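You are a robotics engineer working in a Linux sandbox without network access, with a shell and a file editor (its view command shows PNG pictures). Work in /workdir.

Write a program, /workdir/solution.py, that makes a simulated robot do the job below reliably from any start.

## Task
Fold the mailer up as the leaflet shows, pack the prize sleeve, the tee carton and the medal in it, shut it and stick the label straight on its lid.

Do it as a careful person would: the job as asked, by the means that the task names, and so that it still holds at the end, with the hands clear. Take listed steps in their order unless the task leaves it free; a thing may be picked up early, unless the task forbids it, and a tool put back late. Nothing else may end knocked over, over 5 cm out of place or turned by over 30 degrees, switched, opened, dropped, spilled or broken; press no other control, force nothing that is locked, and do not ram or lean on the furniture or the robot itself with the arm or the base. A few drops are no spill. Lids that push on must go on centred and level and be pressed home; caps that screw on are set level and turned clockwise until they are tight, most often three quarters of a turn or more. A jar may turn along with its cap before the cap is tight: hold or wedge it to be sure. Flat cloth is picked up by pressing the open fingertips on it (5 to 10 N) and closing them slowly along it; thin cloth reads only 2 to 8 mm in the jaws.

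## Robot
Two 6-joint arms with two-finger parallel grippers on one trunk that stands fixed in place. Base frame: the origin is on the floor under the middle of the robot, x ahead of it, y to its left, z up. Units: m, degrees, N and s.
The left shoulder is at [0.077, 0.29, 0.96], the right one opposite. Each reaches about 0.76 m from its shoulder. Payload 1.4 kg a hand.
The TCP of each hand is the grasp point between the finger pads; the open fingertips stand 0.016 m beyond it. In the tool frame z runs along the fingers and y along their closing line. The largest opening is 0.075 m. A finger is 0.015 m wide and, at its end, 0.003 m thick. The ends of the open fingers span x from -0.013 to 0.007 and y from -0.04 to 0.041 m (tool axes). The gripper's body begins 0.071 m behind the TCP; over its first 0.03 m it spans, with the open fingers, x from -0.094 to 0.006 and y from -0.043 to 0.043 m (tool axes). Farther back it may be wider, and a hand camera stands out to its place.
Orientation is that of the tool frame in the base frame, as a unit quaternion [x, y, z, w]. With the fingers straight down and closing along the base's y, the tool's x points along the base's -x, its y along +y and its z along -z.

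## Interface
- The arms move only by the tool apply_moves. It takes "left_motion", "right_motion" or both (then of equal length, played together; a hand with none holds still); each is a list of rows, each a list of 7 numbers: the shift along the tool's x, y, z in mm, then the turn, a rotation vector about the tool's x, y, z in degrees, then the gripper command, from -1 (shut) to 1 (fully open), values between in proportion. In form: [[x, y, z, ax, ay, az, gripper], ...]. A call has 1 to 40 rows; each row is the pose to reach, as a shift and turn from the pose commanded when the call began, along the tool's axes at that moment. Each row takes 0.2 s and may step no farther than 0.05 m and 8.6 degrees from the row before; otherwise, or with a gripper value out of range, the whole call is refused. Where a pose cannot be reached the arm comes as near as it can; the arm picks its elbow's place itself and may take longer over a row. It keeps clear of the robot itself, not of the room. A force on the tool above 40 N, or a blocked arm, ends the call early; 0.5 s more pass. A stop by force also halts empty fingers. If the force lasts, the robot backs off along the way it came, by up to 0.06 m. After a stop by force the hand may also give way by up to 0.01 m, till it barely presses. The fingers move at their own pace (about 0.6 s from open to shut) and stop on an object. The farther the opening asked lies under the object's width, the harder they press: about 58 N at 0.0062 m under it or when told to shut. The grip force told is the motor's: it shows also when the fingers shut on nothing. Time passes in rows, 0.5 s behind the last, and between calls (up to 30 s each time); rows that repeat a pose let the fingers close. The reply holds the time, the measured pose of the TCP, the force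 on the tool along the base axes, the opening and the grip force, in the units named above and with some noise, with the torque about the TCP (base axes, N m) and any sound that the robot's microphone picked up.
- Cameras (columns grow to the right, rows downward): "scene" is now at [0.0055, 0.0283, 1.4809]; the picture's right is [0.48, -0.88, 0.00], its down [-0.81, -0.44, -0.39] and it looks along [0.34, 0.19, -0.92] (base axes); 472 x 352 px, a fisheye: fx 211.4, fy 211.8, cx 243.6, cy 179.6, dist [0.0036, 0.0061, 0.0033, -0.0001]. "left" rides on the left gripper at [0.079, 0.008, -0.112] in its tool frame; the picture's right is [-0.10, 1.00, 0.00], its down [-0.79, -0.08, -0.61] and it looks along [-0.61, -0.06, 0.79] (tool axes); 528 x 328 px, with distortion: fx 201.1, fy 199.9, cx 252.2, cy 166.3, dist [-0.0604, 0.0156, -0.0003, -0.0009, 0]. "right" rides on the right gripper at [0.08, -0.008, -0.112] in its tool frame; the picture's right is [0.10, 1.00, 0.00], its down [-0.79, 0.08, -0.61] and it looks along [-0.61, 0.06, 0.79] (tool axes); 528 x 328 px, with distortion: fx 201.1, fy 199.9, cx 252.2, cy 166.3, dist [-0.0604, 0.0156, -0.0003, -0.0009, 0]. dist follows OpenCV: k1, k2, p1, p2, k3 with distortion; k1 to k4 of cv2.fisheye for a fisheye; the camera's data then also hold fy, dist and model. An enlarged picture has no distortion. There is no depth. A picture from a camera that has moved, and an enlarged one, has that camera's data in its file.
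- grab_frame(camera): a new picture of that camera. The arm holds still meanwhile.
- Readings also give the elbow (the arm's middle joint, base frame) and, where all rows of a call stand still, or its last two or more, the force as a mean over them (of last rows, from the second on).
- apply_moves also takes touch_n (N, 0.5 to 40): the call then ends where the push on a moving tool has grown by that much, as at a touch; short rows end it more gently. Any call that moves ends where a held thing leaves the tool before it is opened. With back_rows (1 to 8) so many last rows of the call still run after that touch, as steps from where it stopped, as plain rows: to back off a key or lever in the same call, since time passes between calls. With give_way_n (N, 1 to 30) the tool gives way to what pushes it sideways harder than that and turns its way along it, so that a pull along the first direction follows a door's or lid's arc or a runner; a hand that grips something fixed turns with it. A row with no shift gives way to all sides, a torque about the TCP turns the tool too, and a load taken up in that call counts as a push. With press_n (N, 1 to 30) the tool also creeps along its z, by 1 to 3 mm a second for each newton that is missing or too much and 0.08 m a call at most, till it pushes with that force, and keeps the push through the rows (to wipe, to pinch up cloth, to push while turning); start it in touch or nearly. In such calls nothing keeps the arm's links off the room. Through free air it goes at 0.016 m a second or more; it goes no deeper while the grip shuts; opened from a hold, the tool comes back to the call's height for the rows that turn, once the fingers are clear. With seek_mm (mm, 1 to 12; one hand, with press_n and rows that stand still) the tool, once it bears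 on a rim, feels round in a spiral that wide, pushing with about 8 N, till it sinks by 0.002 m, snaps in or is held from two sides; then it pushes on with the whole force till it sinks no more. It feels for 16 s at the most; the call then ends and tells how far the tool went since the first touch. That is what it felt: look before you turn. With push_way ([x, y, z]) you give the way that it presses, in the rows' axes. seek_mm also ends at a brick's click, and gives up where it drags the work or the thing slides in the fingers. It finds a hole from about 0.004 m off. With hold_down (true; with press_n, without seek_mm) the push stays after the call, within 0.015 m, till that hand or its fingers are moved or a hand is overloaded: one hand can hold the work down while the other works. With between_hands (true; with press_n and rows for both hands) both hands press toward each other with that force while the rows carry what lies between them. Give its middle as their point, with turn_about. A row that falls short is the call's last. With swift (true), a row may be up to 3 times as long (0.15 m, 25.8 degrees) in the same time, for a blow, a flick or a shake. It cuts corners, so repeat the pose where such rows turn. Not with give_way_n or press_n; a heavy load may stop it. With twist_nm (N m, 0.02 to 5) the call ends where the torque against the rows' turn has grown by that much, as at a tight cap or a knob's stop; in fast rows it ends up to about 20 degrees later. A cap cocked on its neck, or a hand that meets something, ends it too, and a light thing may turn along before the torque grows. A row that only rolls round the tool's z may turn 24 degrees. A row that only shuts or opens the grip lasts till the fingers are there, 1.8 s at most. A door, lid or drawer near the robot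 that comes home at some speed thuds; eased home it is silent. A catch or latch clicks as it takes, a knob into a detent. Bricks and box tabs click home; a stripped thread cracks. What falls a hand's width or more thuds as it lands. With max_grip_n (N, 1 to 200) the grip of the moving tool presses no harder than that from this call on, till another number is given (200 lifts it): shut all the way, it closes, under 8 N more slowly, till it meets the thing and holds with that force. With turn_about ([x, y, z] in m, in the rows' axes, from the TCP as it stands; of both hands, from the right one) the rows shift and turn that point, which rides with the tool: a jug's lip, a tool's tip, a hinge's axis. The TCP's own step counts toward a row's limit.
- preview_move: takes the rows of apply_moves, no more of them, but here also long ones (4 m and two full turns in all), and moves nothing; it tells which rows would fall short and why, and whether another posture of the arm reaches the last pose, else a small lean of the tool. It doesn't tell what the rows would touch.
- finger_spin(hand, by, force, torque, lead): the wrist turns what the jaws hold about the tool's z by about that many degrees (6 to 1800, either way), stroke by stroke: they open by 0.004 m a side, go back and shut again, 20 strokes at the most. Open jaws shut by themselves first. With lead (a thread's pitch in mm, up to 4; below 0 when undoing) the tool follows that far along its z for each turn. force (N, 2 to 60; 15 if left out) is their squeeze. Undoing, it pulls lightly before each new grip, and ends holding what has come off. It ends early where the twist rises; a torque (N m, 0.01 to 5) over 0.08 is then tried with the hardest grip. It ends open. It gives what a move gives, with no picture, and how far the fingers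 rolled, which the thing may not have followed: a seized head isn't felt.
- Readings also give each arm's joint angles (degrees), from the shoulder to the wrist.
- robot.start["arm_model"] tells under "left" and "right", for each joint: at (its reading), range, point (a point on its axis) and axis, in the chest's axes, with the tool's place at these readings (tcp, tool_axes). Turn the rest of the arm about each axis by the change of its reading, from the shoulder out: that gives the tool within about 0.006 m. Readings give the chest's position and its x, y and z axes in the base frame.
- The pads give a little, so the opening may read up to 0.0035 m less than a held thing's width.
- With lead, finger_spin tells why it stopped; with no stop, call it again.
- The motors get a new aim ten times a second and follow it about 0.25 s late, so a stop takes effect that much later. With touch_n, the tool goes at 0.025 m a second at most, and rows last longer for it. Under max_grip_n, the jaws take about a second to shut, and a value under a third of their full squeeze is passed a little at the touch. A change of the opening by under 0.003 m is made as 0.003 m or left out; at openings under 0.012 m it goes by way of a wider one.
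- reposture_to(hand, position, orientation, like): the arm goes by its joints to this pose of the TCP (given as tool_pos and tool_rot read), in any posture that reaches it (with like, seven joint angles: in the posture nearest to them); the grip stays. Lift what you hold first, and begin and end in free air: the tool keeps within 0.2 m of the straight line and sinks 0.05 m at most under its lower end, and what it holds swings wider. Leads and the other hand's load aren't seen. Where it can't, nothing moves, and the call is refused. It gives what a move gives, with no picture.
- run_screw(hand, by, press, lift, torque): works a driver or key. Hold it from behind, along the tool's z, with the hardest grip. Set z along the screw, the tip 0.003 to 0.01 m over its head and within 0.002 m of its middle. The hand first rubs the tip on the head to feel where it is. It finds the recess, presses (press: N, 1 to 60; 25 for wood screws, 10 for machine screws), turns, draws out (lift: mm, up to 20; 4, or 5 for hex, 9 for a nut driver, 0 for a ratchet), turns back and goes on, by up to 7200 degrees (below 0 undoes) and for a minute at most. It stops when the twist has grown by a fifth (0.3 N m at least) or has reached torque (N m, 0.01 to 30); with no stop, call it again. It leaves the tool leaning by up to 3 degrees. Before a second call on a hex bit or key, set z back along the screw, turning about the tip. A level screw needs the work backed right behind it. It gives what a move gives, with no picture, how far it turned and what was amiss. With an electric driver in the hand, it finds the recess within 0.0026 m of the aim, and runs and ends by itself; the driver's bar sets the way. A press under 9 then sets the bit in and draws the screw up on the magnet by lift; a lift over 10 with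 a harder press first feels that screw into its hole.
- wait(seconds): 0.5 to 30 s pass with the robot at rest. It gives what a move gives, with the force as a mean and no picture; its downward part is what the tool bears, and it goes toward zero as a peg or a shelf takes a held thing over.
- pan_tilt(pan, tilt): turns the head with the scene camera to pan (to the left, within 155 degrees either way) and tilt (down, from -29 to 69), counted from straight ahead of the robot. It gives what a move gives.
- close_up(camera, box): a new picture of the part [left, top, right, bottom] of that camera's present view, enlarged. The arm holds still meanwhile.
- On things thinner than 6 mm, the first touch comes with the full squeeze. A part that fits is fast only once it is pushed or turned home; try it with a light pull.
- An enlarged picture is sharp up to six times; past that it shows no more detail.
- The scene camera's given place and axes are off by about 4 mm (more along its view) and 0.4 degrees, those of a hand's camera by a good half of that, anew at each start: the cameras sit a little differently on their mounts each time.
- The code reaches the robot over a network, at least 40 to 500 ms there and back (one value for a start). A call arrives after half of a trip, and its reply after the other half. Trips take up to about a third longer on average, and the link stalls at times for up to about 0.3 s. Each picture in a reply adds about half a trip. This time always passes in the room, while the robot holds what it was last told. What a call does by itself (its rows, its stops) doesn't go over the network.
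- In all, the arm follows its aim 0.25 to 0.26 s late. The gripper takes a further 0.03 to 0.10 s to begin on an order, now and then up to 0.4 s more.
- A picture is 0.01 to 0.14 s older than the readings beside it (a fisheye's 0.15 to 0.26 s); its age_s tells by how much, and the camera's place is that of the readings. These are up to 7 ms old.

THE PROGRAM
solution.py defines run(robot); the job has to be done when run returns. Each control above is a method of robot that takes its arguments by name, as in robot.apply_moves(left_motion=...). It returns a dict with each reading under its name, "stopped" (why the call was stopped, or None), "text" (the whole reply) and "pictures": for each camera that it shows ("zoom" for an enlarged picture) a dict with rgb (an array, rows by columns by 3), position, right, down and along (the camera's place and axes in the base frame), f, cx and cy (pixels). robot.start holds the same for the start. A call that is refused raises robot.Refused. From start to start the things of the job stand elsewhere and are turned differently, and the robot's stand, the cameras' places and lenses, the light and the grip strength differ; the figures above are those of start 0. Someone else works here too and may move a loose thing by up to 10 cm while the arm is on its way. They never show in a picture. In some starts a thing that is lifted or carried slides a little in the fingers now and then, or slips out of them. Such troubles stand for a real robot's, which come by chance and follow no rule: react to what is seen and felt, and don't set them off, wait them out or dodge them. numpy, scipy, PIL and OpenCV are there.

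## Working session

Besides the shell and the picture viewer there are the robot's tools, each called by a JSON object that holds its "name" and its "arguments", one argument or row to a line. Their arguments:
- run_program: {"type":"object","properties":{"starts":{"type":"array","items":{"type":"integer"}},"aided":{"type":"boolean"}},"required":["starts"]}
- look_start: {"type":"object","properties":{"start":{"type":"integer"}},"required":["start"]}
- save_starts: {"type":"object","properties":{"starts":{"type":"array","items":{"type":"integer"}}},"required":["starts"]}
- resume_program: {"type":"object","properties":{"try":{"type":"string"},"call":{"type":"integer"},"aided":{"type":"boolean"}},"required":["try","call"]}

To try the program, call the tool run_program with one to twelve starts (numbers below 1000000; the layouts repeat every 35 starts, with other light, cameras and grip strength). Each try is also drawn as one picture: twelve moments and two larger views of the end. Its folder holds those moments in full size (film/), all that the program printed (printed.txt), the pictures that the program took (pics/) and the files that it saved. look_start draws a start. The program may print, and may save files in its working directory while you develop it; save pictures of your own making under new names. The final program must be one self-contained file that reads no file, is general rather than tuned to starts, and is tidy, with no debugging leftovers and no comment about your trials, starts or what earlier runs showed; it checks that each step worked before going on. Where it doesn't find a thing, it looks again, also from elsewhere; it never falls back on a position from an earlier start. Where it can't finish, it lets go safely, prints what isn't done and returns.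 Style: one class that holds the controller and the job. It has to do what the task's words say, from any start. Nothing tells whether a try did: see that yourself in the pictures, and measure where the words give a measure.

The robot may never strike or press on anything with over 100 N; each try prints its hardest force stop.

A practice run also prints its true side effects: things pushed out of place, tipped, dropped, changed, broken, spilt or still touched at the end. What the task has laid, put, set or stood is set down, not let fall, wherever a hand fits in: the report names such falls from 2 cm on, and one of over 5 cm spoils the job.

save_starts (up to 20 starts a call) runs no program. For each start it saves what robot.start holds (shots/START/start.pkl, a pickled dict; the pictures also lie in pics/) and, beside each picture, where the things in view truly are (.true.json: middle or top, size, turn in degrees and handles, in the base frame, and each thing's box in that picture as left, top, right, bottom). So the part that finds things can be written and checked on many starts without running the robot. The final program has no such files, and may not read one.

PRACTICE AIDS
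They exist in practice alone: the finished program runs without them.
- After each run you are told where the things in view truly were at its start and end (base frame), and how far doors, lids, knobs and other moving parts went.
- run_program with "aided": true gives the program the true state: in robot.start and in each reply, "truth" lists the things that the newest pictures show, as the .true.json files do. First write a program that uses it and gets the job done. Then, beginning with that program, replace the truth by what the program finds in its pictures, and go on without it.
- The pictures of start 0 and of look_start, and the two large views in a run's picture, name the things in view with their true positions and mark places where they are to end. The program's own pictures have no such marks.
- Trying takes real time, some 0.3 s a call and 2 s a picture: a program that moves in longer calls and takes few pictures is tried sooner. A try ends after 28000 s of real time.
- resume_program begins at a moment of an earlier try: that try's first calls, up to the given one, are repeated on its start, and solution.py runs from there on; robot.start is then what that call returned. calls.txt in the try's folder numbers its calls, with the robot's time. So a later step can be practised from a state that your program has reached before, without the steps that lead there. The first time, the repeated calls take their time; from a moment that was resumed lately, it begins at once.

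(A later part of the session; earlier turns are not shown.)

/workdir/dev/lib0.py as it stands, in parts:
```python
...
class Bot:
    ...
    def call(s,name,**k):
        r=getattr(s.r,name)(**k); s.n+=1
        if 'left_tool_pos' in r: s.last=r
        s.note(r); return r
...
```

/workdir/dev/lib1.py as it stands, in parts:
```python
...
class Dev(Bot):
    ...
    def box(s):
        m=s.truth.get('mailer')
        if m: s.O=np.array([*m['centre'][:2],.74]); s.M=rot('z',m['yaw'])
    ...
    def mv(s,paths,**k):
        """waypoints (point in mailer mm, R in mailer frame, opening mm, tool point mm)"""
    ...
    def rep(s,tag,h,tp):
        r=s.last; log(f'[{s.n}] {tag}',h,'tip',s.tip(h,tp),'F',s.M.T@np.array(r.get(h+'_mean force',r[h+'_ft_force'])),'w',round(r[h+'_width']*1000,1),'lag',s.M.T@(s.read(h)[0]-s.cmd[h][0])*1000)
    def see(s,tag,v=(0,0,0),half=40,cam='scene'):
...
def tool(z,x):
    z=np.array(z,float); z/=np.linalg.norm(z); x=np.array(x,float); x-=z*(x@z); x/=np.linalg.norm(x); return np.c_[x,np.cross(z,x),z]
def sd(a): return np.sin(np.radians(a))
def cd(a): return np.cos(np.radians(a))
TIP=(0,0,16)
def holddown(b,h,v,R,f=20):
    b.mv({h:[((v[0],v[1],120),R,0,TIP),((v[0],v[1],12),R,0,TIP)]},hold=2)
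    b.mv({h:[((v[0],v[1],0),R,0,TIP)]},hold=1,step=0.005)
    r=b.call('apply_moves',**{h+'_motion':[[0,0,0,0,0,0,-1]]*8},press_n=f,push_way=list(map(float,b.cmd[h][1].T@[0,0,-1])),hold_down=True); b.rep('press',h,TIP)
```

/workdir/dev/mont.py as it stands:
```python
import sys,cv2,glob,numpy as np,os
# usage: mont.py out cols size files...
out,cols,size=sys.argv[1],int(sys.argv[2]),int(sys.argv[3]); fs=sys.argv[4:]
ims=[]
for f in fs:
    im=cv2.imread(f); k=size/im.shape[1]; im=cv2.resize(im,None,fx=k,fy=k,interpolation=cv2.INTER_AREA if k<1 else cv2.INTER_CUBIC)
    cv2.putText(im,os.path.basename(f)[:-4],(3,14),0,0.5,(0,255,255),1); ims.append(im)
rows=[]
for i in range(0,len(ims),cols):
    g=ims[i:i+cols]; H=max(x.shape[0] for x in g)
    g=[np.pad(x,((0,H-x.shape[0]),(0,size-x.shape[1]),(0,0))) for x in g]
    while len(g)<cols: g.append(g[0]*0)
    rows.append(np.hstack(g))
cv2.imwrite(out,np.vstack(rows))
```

{"name": "run_program", "arguments": {
  "starts": [12],
  "aided": true
}}

```text
start 12: the program ran to its end; ended at 34 s after 26 calls; force stops 0; side effects: pz box is still touched; picture: runs/009_start12/film.png
truly, at the start (base frame, m): mailer middle [0.384, 0.056, 0.741], turned -91.0 degrees; prize sleeve middle [0.609, 0.286, 0.761], turned -170.0 degrees; mailer inside top [0.388, 0.056, 0.743], turned -91.0 degrees; tee carton middle [0.455, 0.383, 0.749], turned 111.0 degrees; medal middle [0.355, -0.209, 0.749], turned -172.0 degrees; label middle [0.602, -0.17, 0.804], turned -97.0 degrees; mailer right front ear middle [0.307, -0.044, 0.741], turned to -0.0 degrees (shut 90.0, open 0.0); mailer right outer wall middle [0.383, -0.056, 0.741], turned to -0.0 degrees (shut 90.0, open 0.0); mailer right wall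 top middle [0.383, -0.088, 0.741], turned to -0.0 degrees (shut 90.0, open 0.0); mailer front wall middle [0.307, 0.057, 0.741], turned to 0.0 degrees (shut 90.0, open 0.0); mailer right inner wall middle [0.382, -0.119, 0.741], turned to -0.0 degrees (shut 90.0, open 0.0); mailer right back ear middle [0.459, -0.046, 0.741], turned to 0.0 degrees (shut 90.0, open 0.0); mailer left front ear middle [0.309, 0.158, 0.741], turned to -0.0 degrees (shut 90.0, open 0.0); mailer back wall middle [0.462, 0.055, 0.741], turned to -0.0 degrees (shut 90.0, open 0.0); mailer left outer wall middle [0.385, 0.168, 0.741], turned to -0.0 degrees (shut 90.0, open 0.0); mailer right lid wing middle [0.537, -0.038, 0.741], turned to 0.0 degrees (shut 90.0, open 0.0)
truly, at the end (base frame, m): mailer middle [0.384, 0.056, 0.741], turned -91.0 degrees; prize sleeve middle [0.609, 0.286, 0.761], turned -170.0 degrees; mailer inside top [0.388, 0.056, 0.743], turned -91.0 degrees; tee carton middle [0.455, 0.383, 0.749], turned 111.0 degrees; medal middle [0.355, -0.209, 0.749], turned -172.0 degrees; label middle [0.602, -0.17, 0.804], turned -97.0 degrees; mailer right inner wall middle [0.382, -0.119, 0.743], turned to 1.2 degrees (shut 90.0, open 0.0); mailer right wall top middle [0.383, -0.088, 0.742], turned to 1.1 degrees (shut 90.0, open 0.0); mailer back wall middle [0.462, 0.055, 0.741], turned to 0.0 degrees (shut 90.0, open 0.0); mailer front wall middle [0.307, 0.056, 0.742], turned to 0.0 degrees (shut 90.0, open 0.0); mailer left outer wall middle [0.385, 0.168, 0.741], turned to 0.0 degrees (shut 90.0, open 0.0); mailer right outer wall middle [0.383, -0.056, 0.742], turned to 0.1 degrees (shut 90.0, open 0.0); mailer left back ear middle [0.461, 0.156, 0.741], turned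 to 0.0 degrees (shut 90.0, open 0.0); mailer left front ear middle [0.309, 0.158, 0.742], turned to 0.0 degrees (shut 90.0, open 0.0); mailer left wall top middle [0.386, 0.199, 0.742], turned to -0.0 degrees (shut 90.0, open 0.0); mailer right back ear middle [0.459, -0.046, 0.742], turned to 0.0 degrees (shut 90.0, open 0.0)
truly, parts that move: mailer right front ear turns from 90 (shut) to 0 (open) degrees: -0 at the start, -0 to -0 on the way, 0 at the end; mailer right outer wall turns from 90 (shut) to 0 (open) degrees: -0 at the start, -0 to 3.7 on the way, 0.1 at the end; mailer right wall top turns from 90 (shut) to 0 (open) degrees: -0 at the start, -0 to 2.3 on the way, 1.1 at the end; mailer front wall turns from 90 (shut) to 0 (open) degrees: 0 at the start, 0 to 0 on the way, 0 at the end; mailer right inner wall turns from 90 (shut) to 0 (open) degrees: -0 at the start, -0 to 1.9 on the way, 1.2 at the end; mailer right back ear turns from 90 (shut) to 0 (open) degrees: 0 at the start, 0 to 0 on the way, 0 at the end; mailer left front ear turns from 90 (shut) to 0 (open) degrees: -0 at the start, -0 to -0 on the way, 0 at the end; mailer back wall turns from 90 (shut) to 0 (open) degrees: -0 at the start, -0 to -0 on the way, 0 at the end
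```

```bash
cd /workdir; d=$(ls -d runs/* | tail -1); cat $d/log.txt
```

```text
[4] press left tip [-20.2   1.2  -2.4] F [-4.  -2.1 11.4] w 0.0 lag [-0.6  1.3 -2.5]
[5] above right tip [209.6  21.5  11. ] F [ 0.1 -0.6  0.4] w 75.0 lag [-0.6  1.3  2.8]
[6] down right tip [209.5  21.7   1.6] F [ 0.1 -0.2  3.4] w 74.8 lag [-0.6  1.5  3.5]
[7] x200 right tip [205.2  20.1   1.6] F [ 1.5 -1.9  1.1] w 75.0 lag [5.  0.1 2.2]
[8] x194 right tip [200.   18.4   1.8] F [ 1.2 -1.9  1. ] w 75.0 lag [ 5.8 -1.5  2.3]
[9] x188 right tip [199.2  18.6   1.9] F [ 2.3 -0.1  1. ] w 75.0 lag [10.9 -1.2  2. ]
[11] see in (array([0., 0., 1.]), -91.0, 0) Ri=-0 Rt=-0 Ro=0 B=0 F=0 Lo=0 Rbe=0 Lbe=0 Lfe=0 Rfe=0
[12] z3 right tip [199.2  18.7   1.9] F [0.4 1.8 0.3] w 75.0 lag [10.4 -1.  -2.5]
[13] see z3 (array([0., 0., 1.]), -91.0, 0) Ri=-0 Rt=-0 Ro=0 B=0 F=0 Lo=0 Rbe=0 Lbe=0 Lfe=0 Rfe=0 Lt=-0
[14] z6 right tip [199.6  18.7   2.6] F [ 1.6  0.4 -0.7] w 75.0 lag [10.9 -1.1 -4.9]
[15] see z6 (array([0., 0., 1.]), -91.0, 0) Ri=-0 Rt=-0 Ro=0 B=0 F=0 Lo=0 Rbe=0 Lbe=0 Lfe=0 Lt=-0 Rfe=0
[16] z9 right tip [199.6  18.6   4.6] F [ 1.3  2.2 -0.9] w 75.0 lag [11.1 -1.2 -5.7]
[17] see z9 (array([0., 0., 1.]), -91.0, 0) Ri=-0 Rt=0 Ro=1 B=0 F=0 Lo=0 Rbe=0 Lbe=0 Lfe=0 Lt=-0 Rfe=0
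[18] z12 right tip [199.6  18.8   7.3] F [ 1.7  1.8 -0.8] w 75.0 lag [11.1 -0.9 -6.2]
[19] see z12 (array([0., 0., 1.]), -91.0, 0) Ri=0 Rt=1 Ro=2 B=0 F=0 Lo=0 Rbe=0 Lbe=0 Lfe=0 Lt=-0 Rfe=0
[20] z16 right tip [199.7  18.8  10. ] F [ 1.4  2.1 -1.2] w 75.0 lag [11.8 -0.8 -7.3]
[21] see z16 (array([0., 0., 1.]), -91.0, 0) Ri=1 Rt=1 Ro=3 B=0 F=0 Lo=0 Rbe=0 Lbe=0 Lfe=0 Lt=-0 Rfe=0
[22] z20 right tip [199.3  18.8  14. ] F [ 2.1  2.  -0.7] w 75.0 lag [11.9 -0.8 -7.2]
[23] see z20 (array([0., 0., 1.]), -91.0, 0) Ri=2 Rt=2 Ro=4 B=0 F=0 Lo=0 Rbe=0 Lbe=0 Lfe=0 Lt=-0 Rfe=0
[24] see up (array([0., 0., 1.]), -91.0, 0) Ri=2 Rt=2 Ro=4 B=0 F=0 Lo=0 Rbe=0 Lbe=0 Lfe=0 Lt=-0 Rfe=0
[26] see out (array([0., 0., 1.]), -91.0, 0) Ri=1 Rt=1 B=0 F=0 Lo=0 Ro=0 Lbe=0 Lfe=0 Lt=-0 Rbe=0
```

```bash
cd /workdir; cat > dev/e6.py <<'E'
def run(robot):
    b=Dev(robot)
    b.call('pan_tilt',pan=0,tilt=60)
    holddown(b,'left',(-45,0),tool((0.5,0,-1),(0,-1,0)),15)
    T=lambda th:tool((-sd(th),0,-cd(th)),(0,-1,0))
    R=T(10); tp=(0,-37.5,16)
    b.mv({'right':[((210,15,60),R,75,tp),((210,15,8),R,75,tp)]},hold=2)
    b.mv({'right':[((210,15,-2),R,75,tp)]},hold=2,step=0.004)
    b.mv({'right':[((188,15,-1),R,75,tp)]},hold=2,step=0.003); b.rep('in','right',tp)
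    arc=lambda a,r:(83.3+r*cd(a),15,r*sd(a)+4)
    for a0,a1 in ((0,15),(15,30),(30,45),(45,60)):
        b.mv({'right':[(arc(a,105),R,75,tp) for a in np.arange(a0+3,a1+1,3)]},hold=2); b.rep(f'a{a1}','right',tp); b.see(f'a{a1}',(120,0,40),40)
    b.mv({'right':[((220,15,100),R,75,tp)]},hold=3); b.see('out',(120,0,40),40)
    b.call('wait',seconds=10); b.see('wait',(120,0,40),40)
    R=T(60)
    b.mv({'right':[((225,15,60),R,0,TIP),((225,15,8),R,0,TIP),((135,15,6),R,0,TIP)]},hold=2,step=0.01); b.rep('under','right',TIP);b.see('under',(120,0,40),40)
    arc=lambda a,r:(83.3+r*cd(a)+4*sd(a),15,r*sd(a)-4*cd(a))
    for top in (70,90,110,130):
        b.mv({'right':[(arc(a,45),T(60+max(0,a-90)*0.3),0,TIP) for a in np.arange(20,top+1,5)]},hold=3); b.rep(f'a{top}','right',TIP); b.see(f'a{top}',(80,0,40),40)
        b.mv({'right':[(arc(a,45),T(60+max(0,a-90)*0.3),0,TIP) for a in np.arange(top,19,-10)]},hold=3); b.see(f'rel{top}',(80,0,40),40)
    b.call('wait',seconds=20); b.see('wait',(120,0,40),40)
E
dev/mk e6
```

```text
(no output)
```

{"name": "run_program", "arguments": {
  "starts": [12],
  "aided": true
}}

```text
start 12: the program ran to its end; ended at 100 s after 40 calls; force stops 0; side effects: pz box is still touched; picture: runs/010_start12/film.png
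truly, at the start (base frame, m): mailer middle [0.384, 0.056, 0.741], turned -91.0 degrees; prize sleeve middle [0.609, 0.286, 0.761], turned -170.0 degrees; mailer inside top [0.388, 0.056, 0.743], turned -91.0 degrees; tee carton middle [0.455, 0.383, 0.749], turned 111.0 degrees; medal middle [0.355, -0.209, 0.749], turned -172.0 degrees; label middle [0.602, -0.17, 0.804], turned -97.0 degrees; mailer right front ear middle [0.307, -0.044, 0.741], turned to -0.0 degrees (shut 90.0, open 0.0); mailer right outer wall middle [0.383, -0.056, 0.741], turned to -0.0 degrees (shut 90.0, open 0.0); mailer right wall top middle [0.383, -0.088, 0.741], turned to -0.0 degrees (shut 90.0, open 0.0); mailer front wall middle [0.307, 0.057, 0.741], turned to 0.0 degrees (shut 90.0, open 0.0); mailer right inner wall middle [0.382, -0.119, 0.741], turned to -0.0 degrees (shut 90.0, open 0.0); mailer right back ear middle [0.459, -0.046, 0.741], turned to 0.0 degrees (shut 90.0, open 0.0); mailer left front ear middle [0.309, 0.158, 0.741], turned to -0.0 degrees (shut 90.0, open 0.0); mailer back wall middle [0.462, 0.055, 0.741], turned to -0.0 degrees (shut 90.0, open 0.0); mailer left outer wall middle [0.385, 0.168, 0.741], turned to -0.0 degrees (shut 90.0, open 0.0); mailer right lid wing middle [0.537, -0.038, 0.741], turned to 0.0 degrees (shut 90.0, open 0.0)
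truly, at the end (base frame, m): mailer middle [0.387, 0.047, 0.741], turned -90.0 degrees; prize sleeve middle [0.609, 0.286, 0.761], turned -170.0 degrees; mailer inside top [0.391, 0.047, 0.743], turned -90.0 degrees; tee carton middle [0.455, 0.383, 0.749], turned 111.0 degrees; medal middle [0.355, -0.209, 0.749], turned -172.0 degrees; label middle [0.602, -0.17, 0.804], turned -97.0 degrees; mailer right wall top middle [0.386, -0.097, 0.742], turned to 0.0 degrees (shut 90.0, open 0.0); mailer right outer wall middle [0.386, -0.065, 0.741], turned to -0.0 degrees (shut 90.0, open 0.0); mailer right inner wall middle [0.386, -0.128, 0.742], turned to 0.0 degrees (shut 90.0, open 0.0); mailer left outer wall middle [0.388, 0.159, 0.742], turned to 0.0 degrees (shut 90.0, open 0.0); mailer right back ear middle [0.463, -0.054, 0.742], turned to 0.0 degrees (shut 90.0, open 0.0); mailer left back ear middle [0.464, 0.148, 0.742], turned to 0.0 degrees (shut 90.0, open 0.0); mailer left wall top middle [0.388, 0.191, 0.742], turned to -0.0 degrees (shut 90.0, open 0.0); mailer left front ear middle [0.312, 0.149, 0.742], turned to 0.0 degrees (shut 90.0, open 0.0); mailer right front ear middle [0.311, -0.053, 0.742], turned to 0.0 degrees (shut 90.0, open 0.0); mailer back wall middle [0.465, 0.047, 0.741], turned to 0.0 degrees (shut 90.0, open 0.0)
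truly, parts that move: mailer right front ear turns from 90 (shut) to 0 (open) degrees: -0 at the start, -0 to -0 on the way, 0 at the end; mailer right outer wall turns from 90 (shut) to 0 (open) degrees: -0 at the start, -0 to -0 on the way, -0 at the end; mailer right wall top turns from 90 (shut) to 0 (open) degrees: -0 at the start, -0 to -0 on the way, 0 at the end; mailer front wall turns from 90 (shut) to 0 (open) degrees: 0 at the start, 0 to 0 on the way, 0 at the end; mailer right inner wall turns from 90 (shut) to 0 (open) degrees: -0 at the start, -0 to -0 on the way, 0 at the end; mailer right back ear turns from 90 (shut) to 0 (open) degrees: 0 at the start, 0 to 0 on the way, 0 at the end; mailer left front ear turns from 90 (shut) to 0 (open) degrees: -0 at the start, -0 to -0 on the way, 0 at the end; mailer back wall turns from 90 (shut) to 0 (open) degrees: -0 at the start, -0 to -0 on the way, 0 at the end
```

```bash
cd /workdir; d=$(ls -d runs/* | tail -1); cut -c1-130 $d/log.txt; python3 dev/mont.py t.png 4 380 $d/v_*
```

```text
[4] press left tip [-41.7   2.1  -2. ] F [-3.4 -2.6  9.1] w 0.0 lag [ 2.7  2.3 -2.3]
[7] in right tip [201.9  14.7   4.4] F [ 2.8 -2.2  2.7] w 75.0 lag [13.2 -0.   4.1]
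[8] a15 right tip [188.1  14.6  27.1] F [ 0.1  0.5 -0.9] w 75.0 lag [ 3.2 -0.4 -4.6]
[10] see a15 (array([6.9, 3.1, 1. ]), -90.0, 0) Rt=-0 Ri=-0 Lo=0 Ro=0 Lbe=0 Lt=-0 Lfe=0 Rbe=0 B=0 F=0
[11] a30 right tip [178.2  14.7  52.4] F [-0.   0.1 -0.9] w 75.0 lag [ 3.7 -0.2 -4.5]
[12] see a30 (array([6.9, 3.1, 1. ]), -90.0, 0) Lo=0 Rt=-0 Ro=0 Ri=-0 Lbe=0 Lt=-0 Lfe=0 B=0 F=0 Rbe=0 Rfe=0
[13] a45 right tip [160.3  14.5  75.1] F [ 0.6 -0.7 -0.8] w 75.0 lag [ 2.5 -0.6 -3.5]
[14] see a45 (array([6.9, 3.1, 1. ]), -90.0, 0) Lo=0 Lbe=0 Lt=-0 Lfe=0 Ro=0 B=0 F=0 Rt=-0 Ri=-0 Rbe=0 Li=-0
[15] a60 right tip [137.5  16.   96.1] F [ 1.7 -2.5 -0.4] w 75.0 lag [1.6 1.  1.1]
[16] see a60 (array([6.9, 3.1, 1. ]), -90.0, 0) Lo=0 Lbe=0 Lt=-0 Lfe=0 B=0 F=0 Ro=0 Li=-0 Rt=-0 Rbe=0 Ri=-0
[18] see out (array([7.9, 3.1, 1. ]), -90.0, 0) Lo=0 Lbe=0 Lt=-0 Lfe=0 B=0 F=0 Ri=-0 Li=-0 Rt=-0 Ro=0 Rbe=0
[20] see wait (array([7.9, 3.1, 1. ]), -90.0, 0) Lo=0 Lbe=0 Lt=-0 Lfe=0 B=0 F=0 Ri=-0 Li=-0 Rt=-0 Ro=0 Rbe=0
[21] under right tip [134.8  14.9   5.3] F [ 0.1  0.8 -0.1] w 0.0 lag [-0.2 -0.1 -0.8]
[22] see under (array([7.9, 3.1, 1. ]), -90.0, 0) Rt=0 Ro=-0 Ri=0 Lo=0 Rbe=0 Lbe=0 Lt=-0 Lfe=0 Rfe=0 B=0 F=0
[23] a70 right tip [103.9  13.7  39.4] F [ 0.3  1.3 -0.6] w 0.0 lag [ 1.6 -1.3 -1.6]
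[24] see a70 (array([7.9, 3.1, 1. ]), -90.0, 0) Ro=-0 Rt=0 Lo=0 Ri=0 Rbe=0 Lbe=0 Lt=-0 Lfe=0 B=0 F=0 Rfe=0
[26] see rel70 (array([7.9, 3.1, 1. ]), -90.0, 0) Rt=0 Ro=-0 Ri=0 Lo=0 Rbe=0 Lbe=0 Lt=-0 Lfe=0 Rfe=0 B=0 F=0
[27] a90 right tip [88.9 12.9 41.9] F [ 0.1  0.8 -0.7] w 0.0 lag [ 1.7 -2.1 -3.2]
[28] see a90 (array([7.9, 3.1, 1. ]), -90.0, 0) Ro=-0 Lo=0 Rt=0 Rbe=0 Lbe=0 Lt=-0 Lfe=0 Ri=0 B=0 F=0 Rfe=0
[30] see rel90 (array([7.9, 3.1, 1. ]), -90.0, 0) Rt=0 Ro=-0 Ri=0 Lo=0 Rbe=0 Lbe=0 Lt=-0 Rfe=0 Lfe=0 B=0 F=0
[31] a110 right tip [72.2 16.9 45.5] F [0.2 0.4 0.7] w 0.0 lag [0.5 1.9 1.9]
[32] see a110 (array([7.9, 3.1, 1. ]), -90.0, 0) Lo=0 Ro=-0 Rt=0 Rbe=0 Lbe=0 Lt=-0 Lfe=0 B=0 F=0 Rfe=0 Ri=0
[34] see rel110 (array([7.9, 3.1, 1. ]), -90.0, 0) Rt=0 Ro=-0 Ri=0 Lo=0 Rbe=0 Lbe=0 Lt=-0 Lfe=0 Rfe=0 B=0 F=0
[35] a130 right tip [58.1 16.7 38.3] F [ 0.2 -0.   1.1] w 0.0 lag [0.6 1.7 1.3]
[36] see a130 (array([7.9, 3.1, 1. ]), -90.0, 0) Lo=0 Ro=-0 Rbe=0 Rt=0 Lbe=0 Lt=-0 Lfe=0 B=0 F=0 Rfe=0 Ri=0
[38] see rel130 (array([7.9, 3.1, 1. ]), -90.0, 0) Rt=0 Ro=-0 Ri=0 Lo=0 Rbe=0 Lbe=0 Lt=-0 Lfe=0 Rfe=0 B=0 F=0
[40] see wait (array([8.9, 3.2, 1. ]), -90.0, 0) Rt=0 Ro=-0 Ri=0 Lo=0 Rbe=0 Lbe=0 Lt=-0 Lfe=0 Rfe=0 B=0 F=0
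```

View /workdir/t.png

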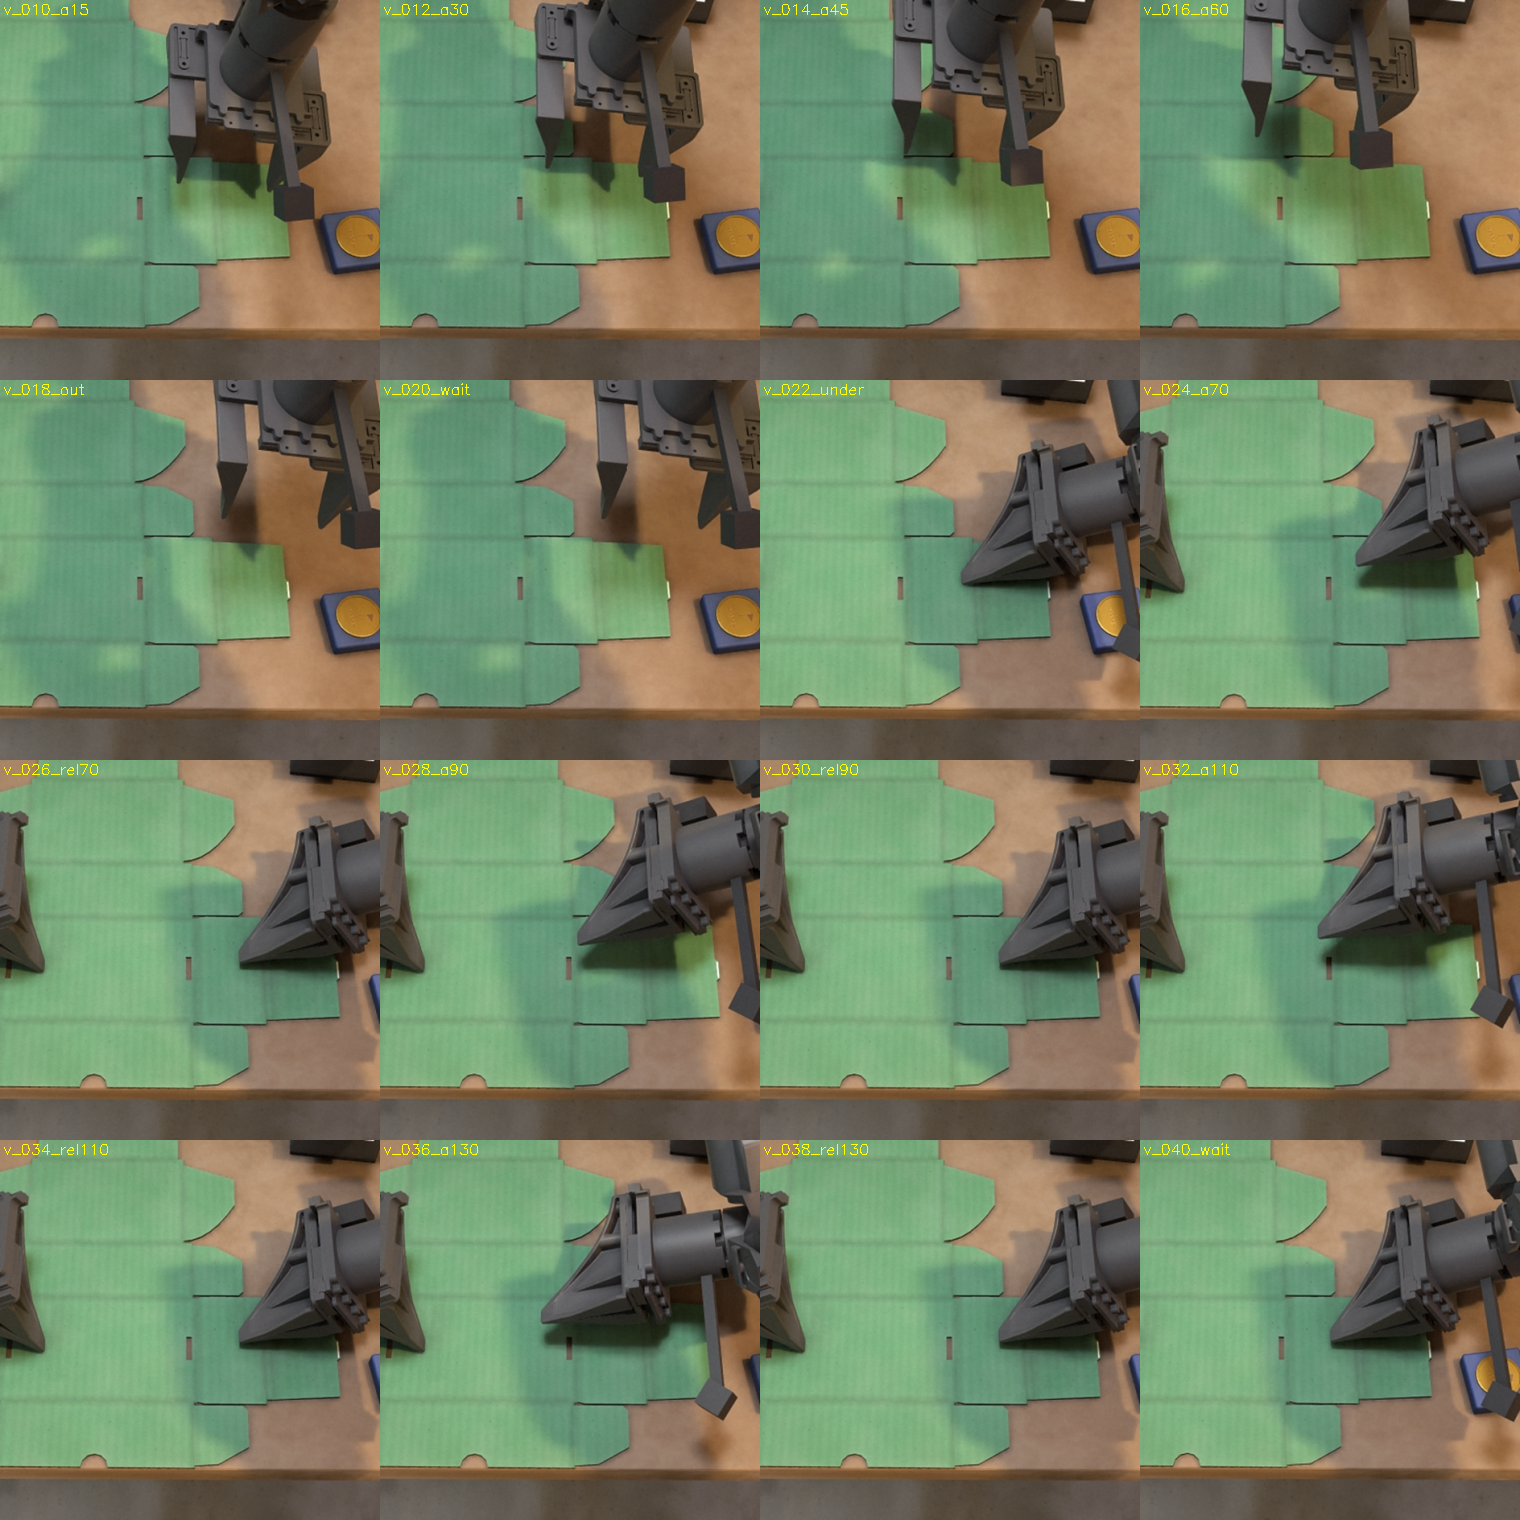

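```bash
cd /workdir; sed -i "s/^    T=lambda th/    b.see('held'); b.box()\n    T=lambda th/" dev/e6.py; dev/mk e6
```

```text
(no output)
```

{"name": "run_program", "arguments": {
  "starts": [12],
  "aided": true
}}

```text
start 12: the program ran to its end; ended at 100 s after 41 calls; force stops 0; side effects: pz box is still touched; picture: runs/011_start12/film.png
truly, at the start (base frame, m): mailer middle [0.384, 0.056, 0.741], turned -91.0 degrees; prize sleeve middle [0.609, 0.286, 0.761], turned -170.0 degrees; mailer inside top [0.388, 0.056, 0.743], turned -91.0 degrees; tee carton middle [0.455, 0.383, 0.749], turned 111.0 degrees; medal middle [0.355, -0.209, 0.749], turned -172.0 degrees; label middle [0.602, -0.17, 0.804], turned -97.0 degrees; mailer right front ear middle [0.307, -0.044, 0.741], turned to -0.0 degrees (shut 90.0, open 0.0); mailer right outer wall middle [0.383, -0.056, 0.741], turned to -0.0 degrees (shut 90.0, open 0.0); mailer right wall top middle [0.383, -0.088, 0.741], turned to -0.0 degrees (shut 90.0, open 0.0); mailer front wall middle [0.307, 0.057, 0.741], turned to 0.0 degrees (shut 90.0, open 0.0); mailer right inner wall middle [0.382, -0.119, 0.741], turned to -0.0 degrees (shut 90.0, open 0.0); mailer right back ear middle [0.459, -0.046, 0.741], turned to 0.0 degrees (shut 90.0, open 0.0); mailer left front ear middle [0.309, 0.158, 0.741], turned to -0.0 degrees (shut 90.0, open 0.0); mailer back wall middle [0.462, 0.055, 0.741], turned to -0.0 degrees (shut 90.0, open 0.0); mailer left outer wall middle [0.385, 0.168, 0.741], turned to -0.0 degrees (shut 90.0, open 0.0); mailer right lid wing middle [0.537, -0.038, 0.741], turned to 0.0 degrees (shut 90.0, open 0.0)
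truly, at the end (base frame, m): mailer middle [0.387, 0.047, 0.741], turned -90.0 degrees; prize sleeve middle [0.609, 0.286, 0.761], turned -170.0 degrees; mailer inside top [0.391, 0.047, 0.743], turned -90.0 degrees; tee carton middle [0.455, 0.383, 0.749], turned 111.0 degrees; medal middle [0.355, -0.209, 0.749], turned -172.0 degrees; label middle [0.602, -0.17, 0.804], turned -97.0 degrees; mailer right wall top middle [0.386, -0.097, 0.742], turned to 0.0 degrees (shut 90.0, open 0.0); mailer right outer wall middle [0.387, -0.065, 0.741], turned to -0.0 degrees (shut 90.0, open 0.0); mailer right inner wall middle [0.386, -0.128, 0.742], turned to 0.1 degrees (shut 90.0, open 0.0); mailer left outer wall middle [0.388, 0.159, 0.742], turned to 0.1 degrees (shut 90.0, open 0.0); mailer right back ear middle [0.463, -0.054, 0.742], turned to 0.0 degrees (shut 90.0, open 0.0); mailer left back ear middle [0.464, 0.148, 0.742], turned to 0.0 degrees (shut 90.0, open 0.0); mailer left wall top middle [0.388, 0.191, 0.742], turned to -0.0 degrees (shut 90.0, open 0.0); mailer left front ear middle [0.311, 0.149, 0.742], turned to 0.0 degrees (shut 90.0, open 0.0); mailer back wall middle [0.465, 0.047, 0.742], turned to 0.0 degrees (shut 90.0, open 0.0); mailer right front ear middle [0.311, -0.054, 0.742], turned to 0.0 degrees (shut 90.0, open 0.0)
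truly, parts that move: mailer right front ear turns from 90 (shut) to 0 (open) degrees: -0 at the start, -0 to -0 on the way, 0 at the end; mailer right outer wall turns from 90 (shut) to 0 (open) degrees: -0 at the start, -0 to 7 on the way, -0 at the end; mailer right wall top turns from 90 (shut) to 0 (open) degrees: -0 at the start, -0.1 to 5.3 on the way, 0 at the end; mailer front wall turns from 90 (shut) to 0 (open) degrees: 0 at the start, 0 to 0 on the way, 0 at the end; mailer right inner wall turns from 90 (shut) to 0 (open) degrees: -0 at the start, -0 to 4.7 on the way, 0.1 at the end; mailer right back ear turns from 90 (shut) to 0 (open) degrees: 0 at the start, 0 to 0 on the way, 0 at the end; mailer left front ear turns from 90 (shut) to 0 (open) degrees: -0 at the start, -0 to -0 on the way, 0 at the end; mailer back wall turns from 90 (shut) to 0 (open) degrees: -0 at the start, -0 to -0 on the way, 0 at the end
```

```bash
cd /workdir; d=$(ls -d runs/* | tail -1); sed -E 's/ (L[a-z]*|B|F|R[bf]e)=-?0//g' $d/log.txt; python3 dev/mont.py t.png 5 300 $(ls $d/v_* | tail -n +2)
```

```text
[4] press left tip [-41.7   2.1  -2. ] F [-3.4 -2.6  9.1] w 0.0 lag [ 2.7  2.3 -2.3]
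[6] see held (array([4. , 2.1, 1. ]), -90.0, 0) Ro=0
[9] in right tip [201.9  15.4   1.9] F [ 3.5 -1.5  0.5] w 75.0 lag [13.3  0.7  1.6]
[10] a15 right tip [199.8  15.3  26.6] F [ 3.4  0.  -0.7] w 75.0 lag [14.3  0.4 -6.1]
[11] see a15 (array([3., 1., 1.]), -90.0, 0) Ri=5 Rt=5 Ro=7
[12] a30 right tip [178.3  13.4  53.1] F [ 0.3  1.  -0.6] w 75.0 lag [ 4.  -1.6 -3.8]
[13] see a30 (array([3., 1., 1.]), -90.0, 0) Rt=-0 Ro=1 Ri=0
[14] a45 right tip [160.   14.8  75.3] F [ 0.7 -0.9 -0.1] w 75.0 lag [ 2.4 -0.2 -3.2]
[15] see a45 (array([3., 1., 1.]), -90.0, 0) Ro=1 Rt=-0 Ri=0
[16] a60 right tip [137.   15.2  95.1] F [ 0.8 -0.9 -0.3] w 75.0 lag [1.2 0.2 0.2]
[17] see a60 (array([3., 1., 1.]), -90.0, 0) Ro=1 Rt=-0 Ri=0
[19] see out (array([4., 1., 1.]), -90.0, 0) Ri=0 Rt=-0 Ro=1
[21] see wait (array([4., 1., 1.]), -90.0, 0) Ri=0 Rt=-0 Ro=1
[22] under right tip [135.8  14.9   5.1] F [ 0.7  1.  -0.4] w 0.0 lag [ 0.8 -0.1 -1. ]
[23] see under (array([4., 1., 1.]), -90.0, 0) Rt=0 Ri=0 Ro=-0
[24] a70 right tip [103.4  13.9  39.5] F [ 0.3  1.4 -0.8] w 0.0 lag [ 1.  -1.2 -1.4]
[25] see a70 (array([4., 1., 1.]), -90.0, 0) Ro=-0 Rt=0 Ri=0
[27] see rel70 (array([4., 1., 1.]), -90.0, 0) Rt=0 Ro=-0 Ri=0
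[28] a90 right tip [88.  12.9 43.6] F [ 0.2 -0.1 -0.4] w 0.0 lag [ 0.7 -2.  -1.5]
[29] see a90 (array([4., 1., 1.]), -90.0, 0) Ro=-0 Rt=0 Ri=0
[31] see rel90 (array([4., 1., 1.]), -90.0, 0) Rt=0 Ro=-0 Ri=0
[32] a110 right tip [72.5 15.6 44.7] F [ 0.3 -0.5  0.9] w 0.0 lag [0.8 0.6 1.2]
[33] see a110 (array([4., 1., 1.]), -90.0, 0) Ro=-0 Rt=0 Ri=0
[35] see rel110 (array([4., 1., 1.]), -90.0, 0) Rt=0 Ro=-0 Ri=0
[36] a130 right tip [58.1 16.2 38.3] F [ 0.6 -0.3  1.3] w 0.0 lag [0.6 1.2 1.3]
[37] see a130 (array([4., 1., 1.]), -90.0, 0) Ro=-0 Rt=0 Ri=0
[39] see rel130 (array([4., 1., 1.]), -90.0, 0) Rt=0 Ro=-0 Ri=0
[41] see wait (array([5., 1., 1.]), -90.0, 0) Rt=0 Ro=-0 Ri=0
```

View /workdir/t.png

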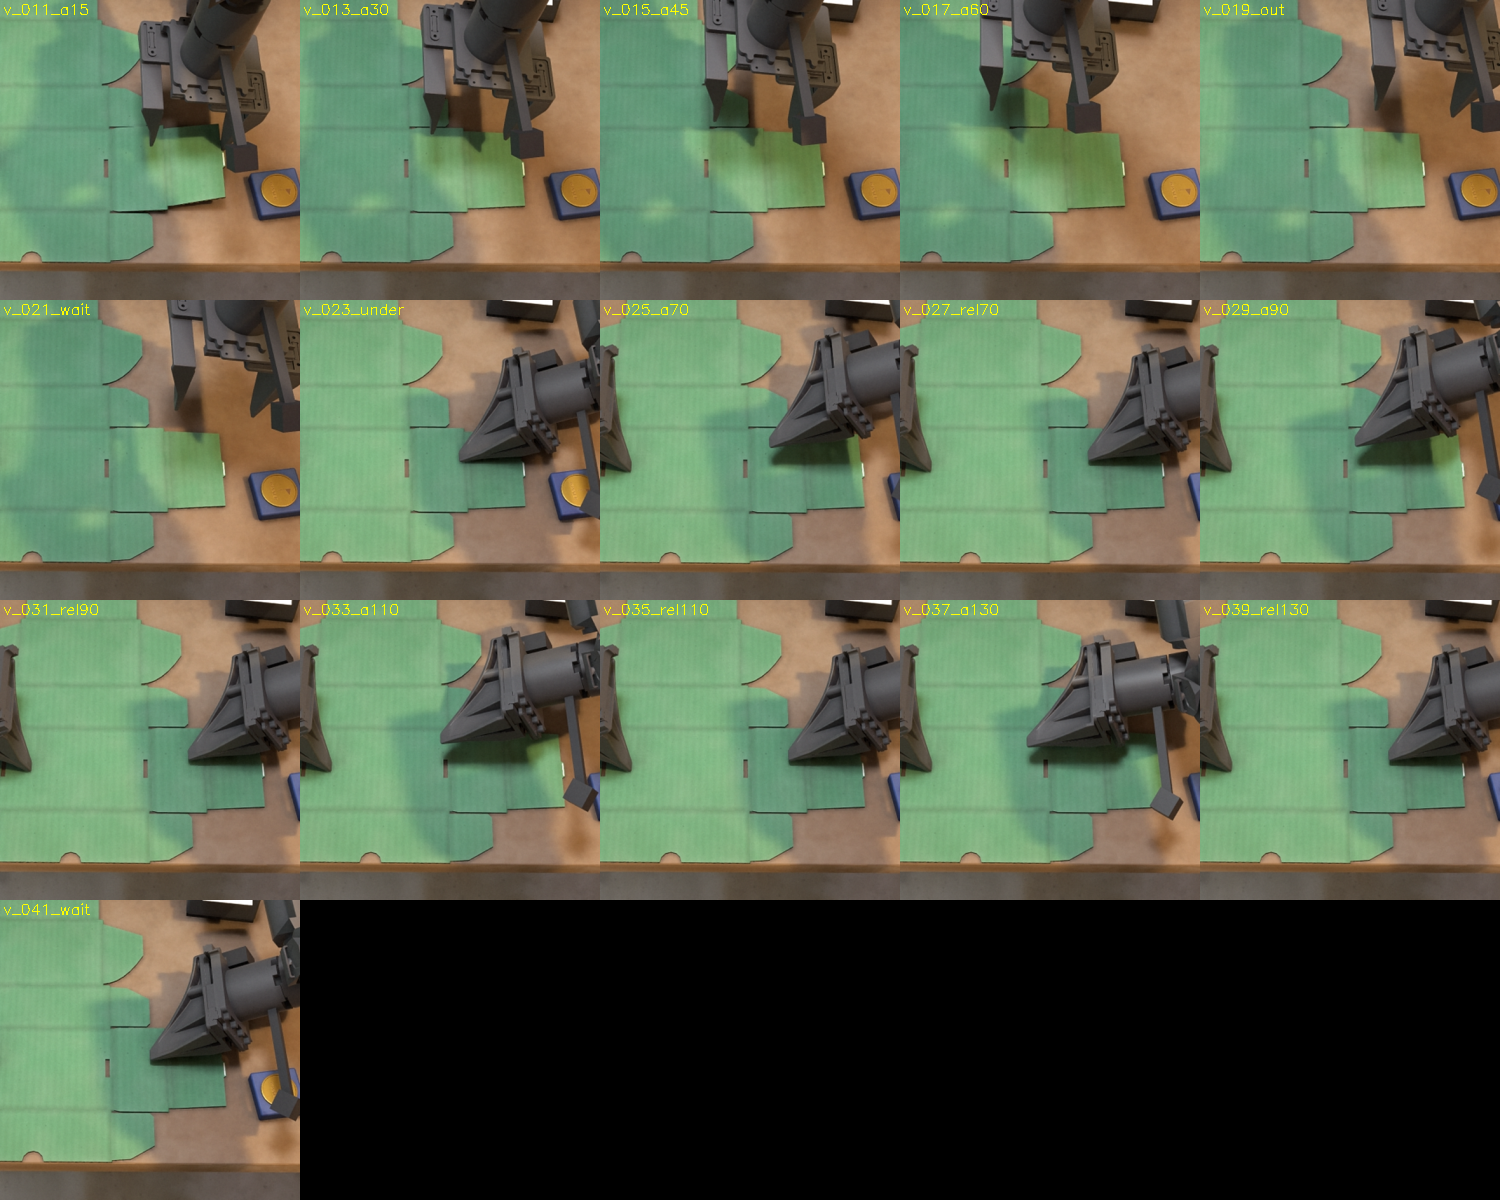

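```bash
cd /workdir; cat > dev/e7.py <<'E'
def run(robot):
    b=Dev(robot)
    b.call('pan_tilt',pan=0,tilt=60)
    RL=tool((0.25,0.1,-1),(-0.6,-1,0))
    b.mv({'left':[((-30,30,120),RL,0,TIP),((-30,30,12),RL,0,TIP),((-30,30,-8),RL,0,TIP),((-30,-5,-8),RL,0,TIP),((-30,0,-8),RL,0,TIP),((-30,0,20),RL,0,TIP)]},hold=2,step=0.01)
    b.see('dragged'); b.box()
    holddown(b,'left',(-40,42),tool((0.3,-0.3,-1),(-1,0,0)),12)
    b.see('held'); b.box()
    R=tool((-0.6,0.6,-0.6),(1,-1,0))
    R=tool((-0.55,0.6,-0.6),(-0.7,-0.7,0))
    b.mv({'right':[((60,-150,80),R,0,TIP),((40,-125,-14),R,0,TIP),((40,-100,-14),R,0,TIP)]},hold=2); b.rep('under','right',TIP); b.see('under',(0,-50,20),40)
    arc=lambda a,r:(40,-49-r*cd(a)-5*sd(a),r*sd(a)-5*cd(a))
    lo=-5
    for top in (25,45,70,90,110,130):
        b.mv({'right':[(arc(a,44),R,0,TIP) for a in np.arange(lo,top+1,5)]},hold=3); b.rep(f'a{top}','right',TIP); b.see(f'a{top}',(0,-50,20),40)
        b.mv({'right':[(arc(a,44),R,0,TIP) for a in np.arange(top,lo-1,-5)]},hold=3); b.see(f'rel{top}',(0,-50,20),40)
    b.call('wait',seconds=20); b.see('wait',(0,-50,20),40)
    b.call('wait',seconds=30); b.see('wait',(0,-50,20),40)
E
dev/mk e7
```

```text
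(no output)
```

{"name": "run_program", "arguments": {
  "starts": [12],
  "aided": true
}}

```text
start 12: the program ran to its end; ended at 141 s after 39 calls; force stops 0; side effects: pz box is still touched; picture: runs/012_start12/film.png
truly, at the start (base frame, m): mailer middle [0.384, 0.056, 0.741], turned -91.0 degrees; prize sleeve middle [0.609, 0.286, 0.761], turned -170.0 degrees; mailer inside top [0.388, 0.056, 0.743], turned -91.0 degrees; tee carton middle [0.455, 0.383, 0.749], turned 111.0 degrees; medal middle [0.355, -0.209, 0.749], turned -172.0 degrees; label middle [0.602, -0.17, 0.804], turned -97.0 degrees; mailer right front ear middle [0.307, -0.044, 0.741], turned to -0.0 degrees (shut 90.0, open 0.0); mailer right outer wall middle [0.383, -0.056, 0.741], turned to -0.0 degrees (shut 90.0, open 0.0); mailer right wall top middle [0.383, -0.088, 0.741], turned to -0.0 degrees (shut 90.0, open 0.0); mailer front wall middle [0.307, 0.057, 0.741], turned to 0.0 degrees (shut 90.0, open 0.0); mailer right inner wall middle [0.382, -0.119, 0.741], turned to -0.0 degrees (shut 90.0, open 0.0); mailer right back ear middle [0.459, -0.046, 0.741], turned to 0.0 degrees (shut 90.0, open 0.0); mailer left front ear middle [0.309, 0.158, 0.741], turned to -0.0 degrees (shut 90.0, open 0.0); mailer back wall middle [0.462, 0.055, 0.741], turned to -0.0 degrees (shut 90.0, open 0.0); mailer left outer wall middle [0.385, 0.168, 0.741], turned to -0.0 degrees (shut 90.0, open 0.0); mailer right lid wing middle [0.537, -0.038, 0.741], turned to 0.0 degrees (shut 90.0, open 0.0)
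truly, at the end (base frame, m): mailer middle [0.371, 0.052, 0.742], turned -89.0 degrees; prize sleeve middle [0.609, 0.286, 0.761], turned -170.0 degrees; mailer inside top [0.375, 0.052, 0.743], turned -89.0 degrees; tee carton middle [0.455, 0.383, 0.749], turned 111.0 degrees; medal middle [0.355, -0.209, 0.749], turned -172.0 degrees; label middle [0.602, -0.17, 0.804], turned -97.0 degrees; mailer back wall middle [0.449, 0.053, 0.741], turned to 0.0 degrees (shut 90.0, open 0.0); mailer left back ear middle [0.446, 0.154, 0.742], turned to 0.0 degrees (shut 90.0, open 0.0); mailer left outer wall middle [0.37, 0.164, 0.742], turned to 0.0 degrees (shut 90.0, open 0.0); mailer left wall top middle [0.37, 0.196, 0.742], turned to -0.0 degrees (shut 90.0, open 0.0); mailer lid middle [0.525, 0.054, 0.741], turned to -0.0 degrees (shut 90.0, open 0.0); mailer left lid wing middle [0.524, 0.147, 0.742], turned to 0.0 degrees (shut 90.0, open 0.0); mailer right front ear middle [0.296, -0.05, 0.742], turned to -0.0 degrees (shut 90.0, open 0.0); mailer front wall middle [0.294, 0.051, 0.742], turned to 0.0 degrees (shut 90.0, open 0.0); mailer left front ear middle [0.294, 0.153, 0.742], turned to 0.0 degrees (shut 90.0, open 0.0); mailer left inner wall middle [0.369, 0.227, 0.742], turned to -0.0 degrees (shut 90.0, open 0.0)
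truly, parts that move: mailer right front ear turns from 90 (shut) to 0 (open) degrees: -0 at the start, -0 to -0 on the way, -0 at the end; mailer right outer wall turns from 90 (shut) to 0 (open) degrees: -0 at the start, -0 to -0 on the way, 0 at the end; mailer right wall top turns from 90 (shut) to 0 (open) degrees: -0 at the start, -0 to -0 on the way, -0 at the end; mailer front wall turns from 90 (shut) to 0 (open) degrees: 0 at the start, 0 to 0 on the way, 0 at the end; mailer right inner wall turns from 90 (shut) to 0 (open) degrees: -0 at the start, -0 to -0 on the way, -0 at the end; mailer right back ear turns from 90 (shut) to 0 (open) degrees: 0 at the start, 0 to 0 on the way, 0 at the end; mailer left front ear turns from 90 (shut) to 0 (open) degrees: -0 at the start, -0 to -0 on the way, 0 at the end; mailer back wall turns from 90 (shut) to 0 (open) degrees: -0 at the start, -0 to -0 on the way, 0 at the end
```

```bash
cd /workdir; d=$(ls -d runs/* | tail -1); sed -E 's/ [A-Za-z]+=-?0//g' $d/log.txt; python3 dev/mont.py t.png 5 300 $(ls $d/v_* | tail -n +3)
```

```text
[5] see dragged (array([  3.2, -12.9,   2. ]), -89.0, 0)
[8] press left tip [-38.8  43.4  -0.7] F [-1.3 -1.4  6.9] w 0.0 lag [ 1.2  1.3 -0.7]
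[9] see held (array([0., 0., 2.]), -89.0, 0)
[10] under right tip [  64.7 -146.2   90.9] F [-0.5 -1.1  1.3] w 0.0 lag [ 22.4 -40.4 107.5]
[11] see under (array([0., 0., 2.]), -89.0, 0)
[12] a25 right tip [  63.5 -138.2  115.2] F [ 0.1 -0.3 -1.2] w 0.0 lag [ 21.2 -41.6 104.4]
[13] see a25 (array([0., 0., 2.]), -89.0, 0)
[15] see rel25 (array([0., 0., 2.]), -89.0, 0)
[16] a45 right tip [  61.6 -130.5  127.5] F [-0.  -0.5 -0.9] w 0.0 lag [ 19.6 -41.3 103.4]
[17] see a45 (array([0., 0., 2.]), -89.0, 0)
[19] see rel45 (array([0., 0., 2.]), -89.0, 0)
[20] a70 right tip [  58.5 -115.   141.1] F [ 0.6 -1.1 -0.2] w 0.0 lag [ 16.9 -41.  104.9]
[21] see a70 (array([0., 0., 2.]), -89.0, 0)
[23] see rel70 (array([0., 0., 2.]), -89.0, 0)
[24] a90 right tip [  56.9 -100.   145.1] F [ 0.6 -1.2 -0.2] w 0.0 lag [ 15.6 -40.8 104.4]
[25] see a90 (array([0., 0., 2.]), -89.0, 0)
[27] see rel90 (array([0., 0., 2.]), -89.0, 0)
[28] a110 right tip [ 56.4 -85.4 142. ] F [ 1.3 -1.4  0.4] w 0.0 lag [ 15.3 -41.6 102.1]
[29] see a110 (array([0., 0., 2.]), -89.0, 0)
[31] see rel110 (array([ 1., -0.,  2.]), -89.0, 0)
[32] a130 right tip [ 56.3 -71.7 135.8] F [ 0.7 -1.2  0.1] w 0.0 lag [ 15.4 -42.1 101.8]
[33] see a130 (array([ 1., -0.,  2.]), -89.0, 0)
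[35] see rel130 (array([ 1., -0.,  2.]), -89.0, 0)
[37] see wait (array([ 1., -0.,  2.]), -89.0, 0)
[39] see wait (array([ 1., -0.,  2.]), -89.0, 0)
```

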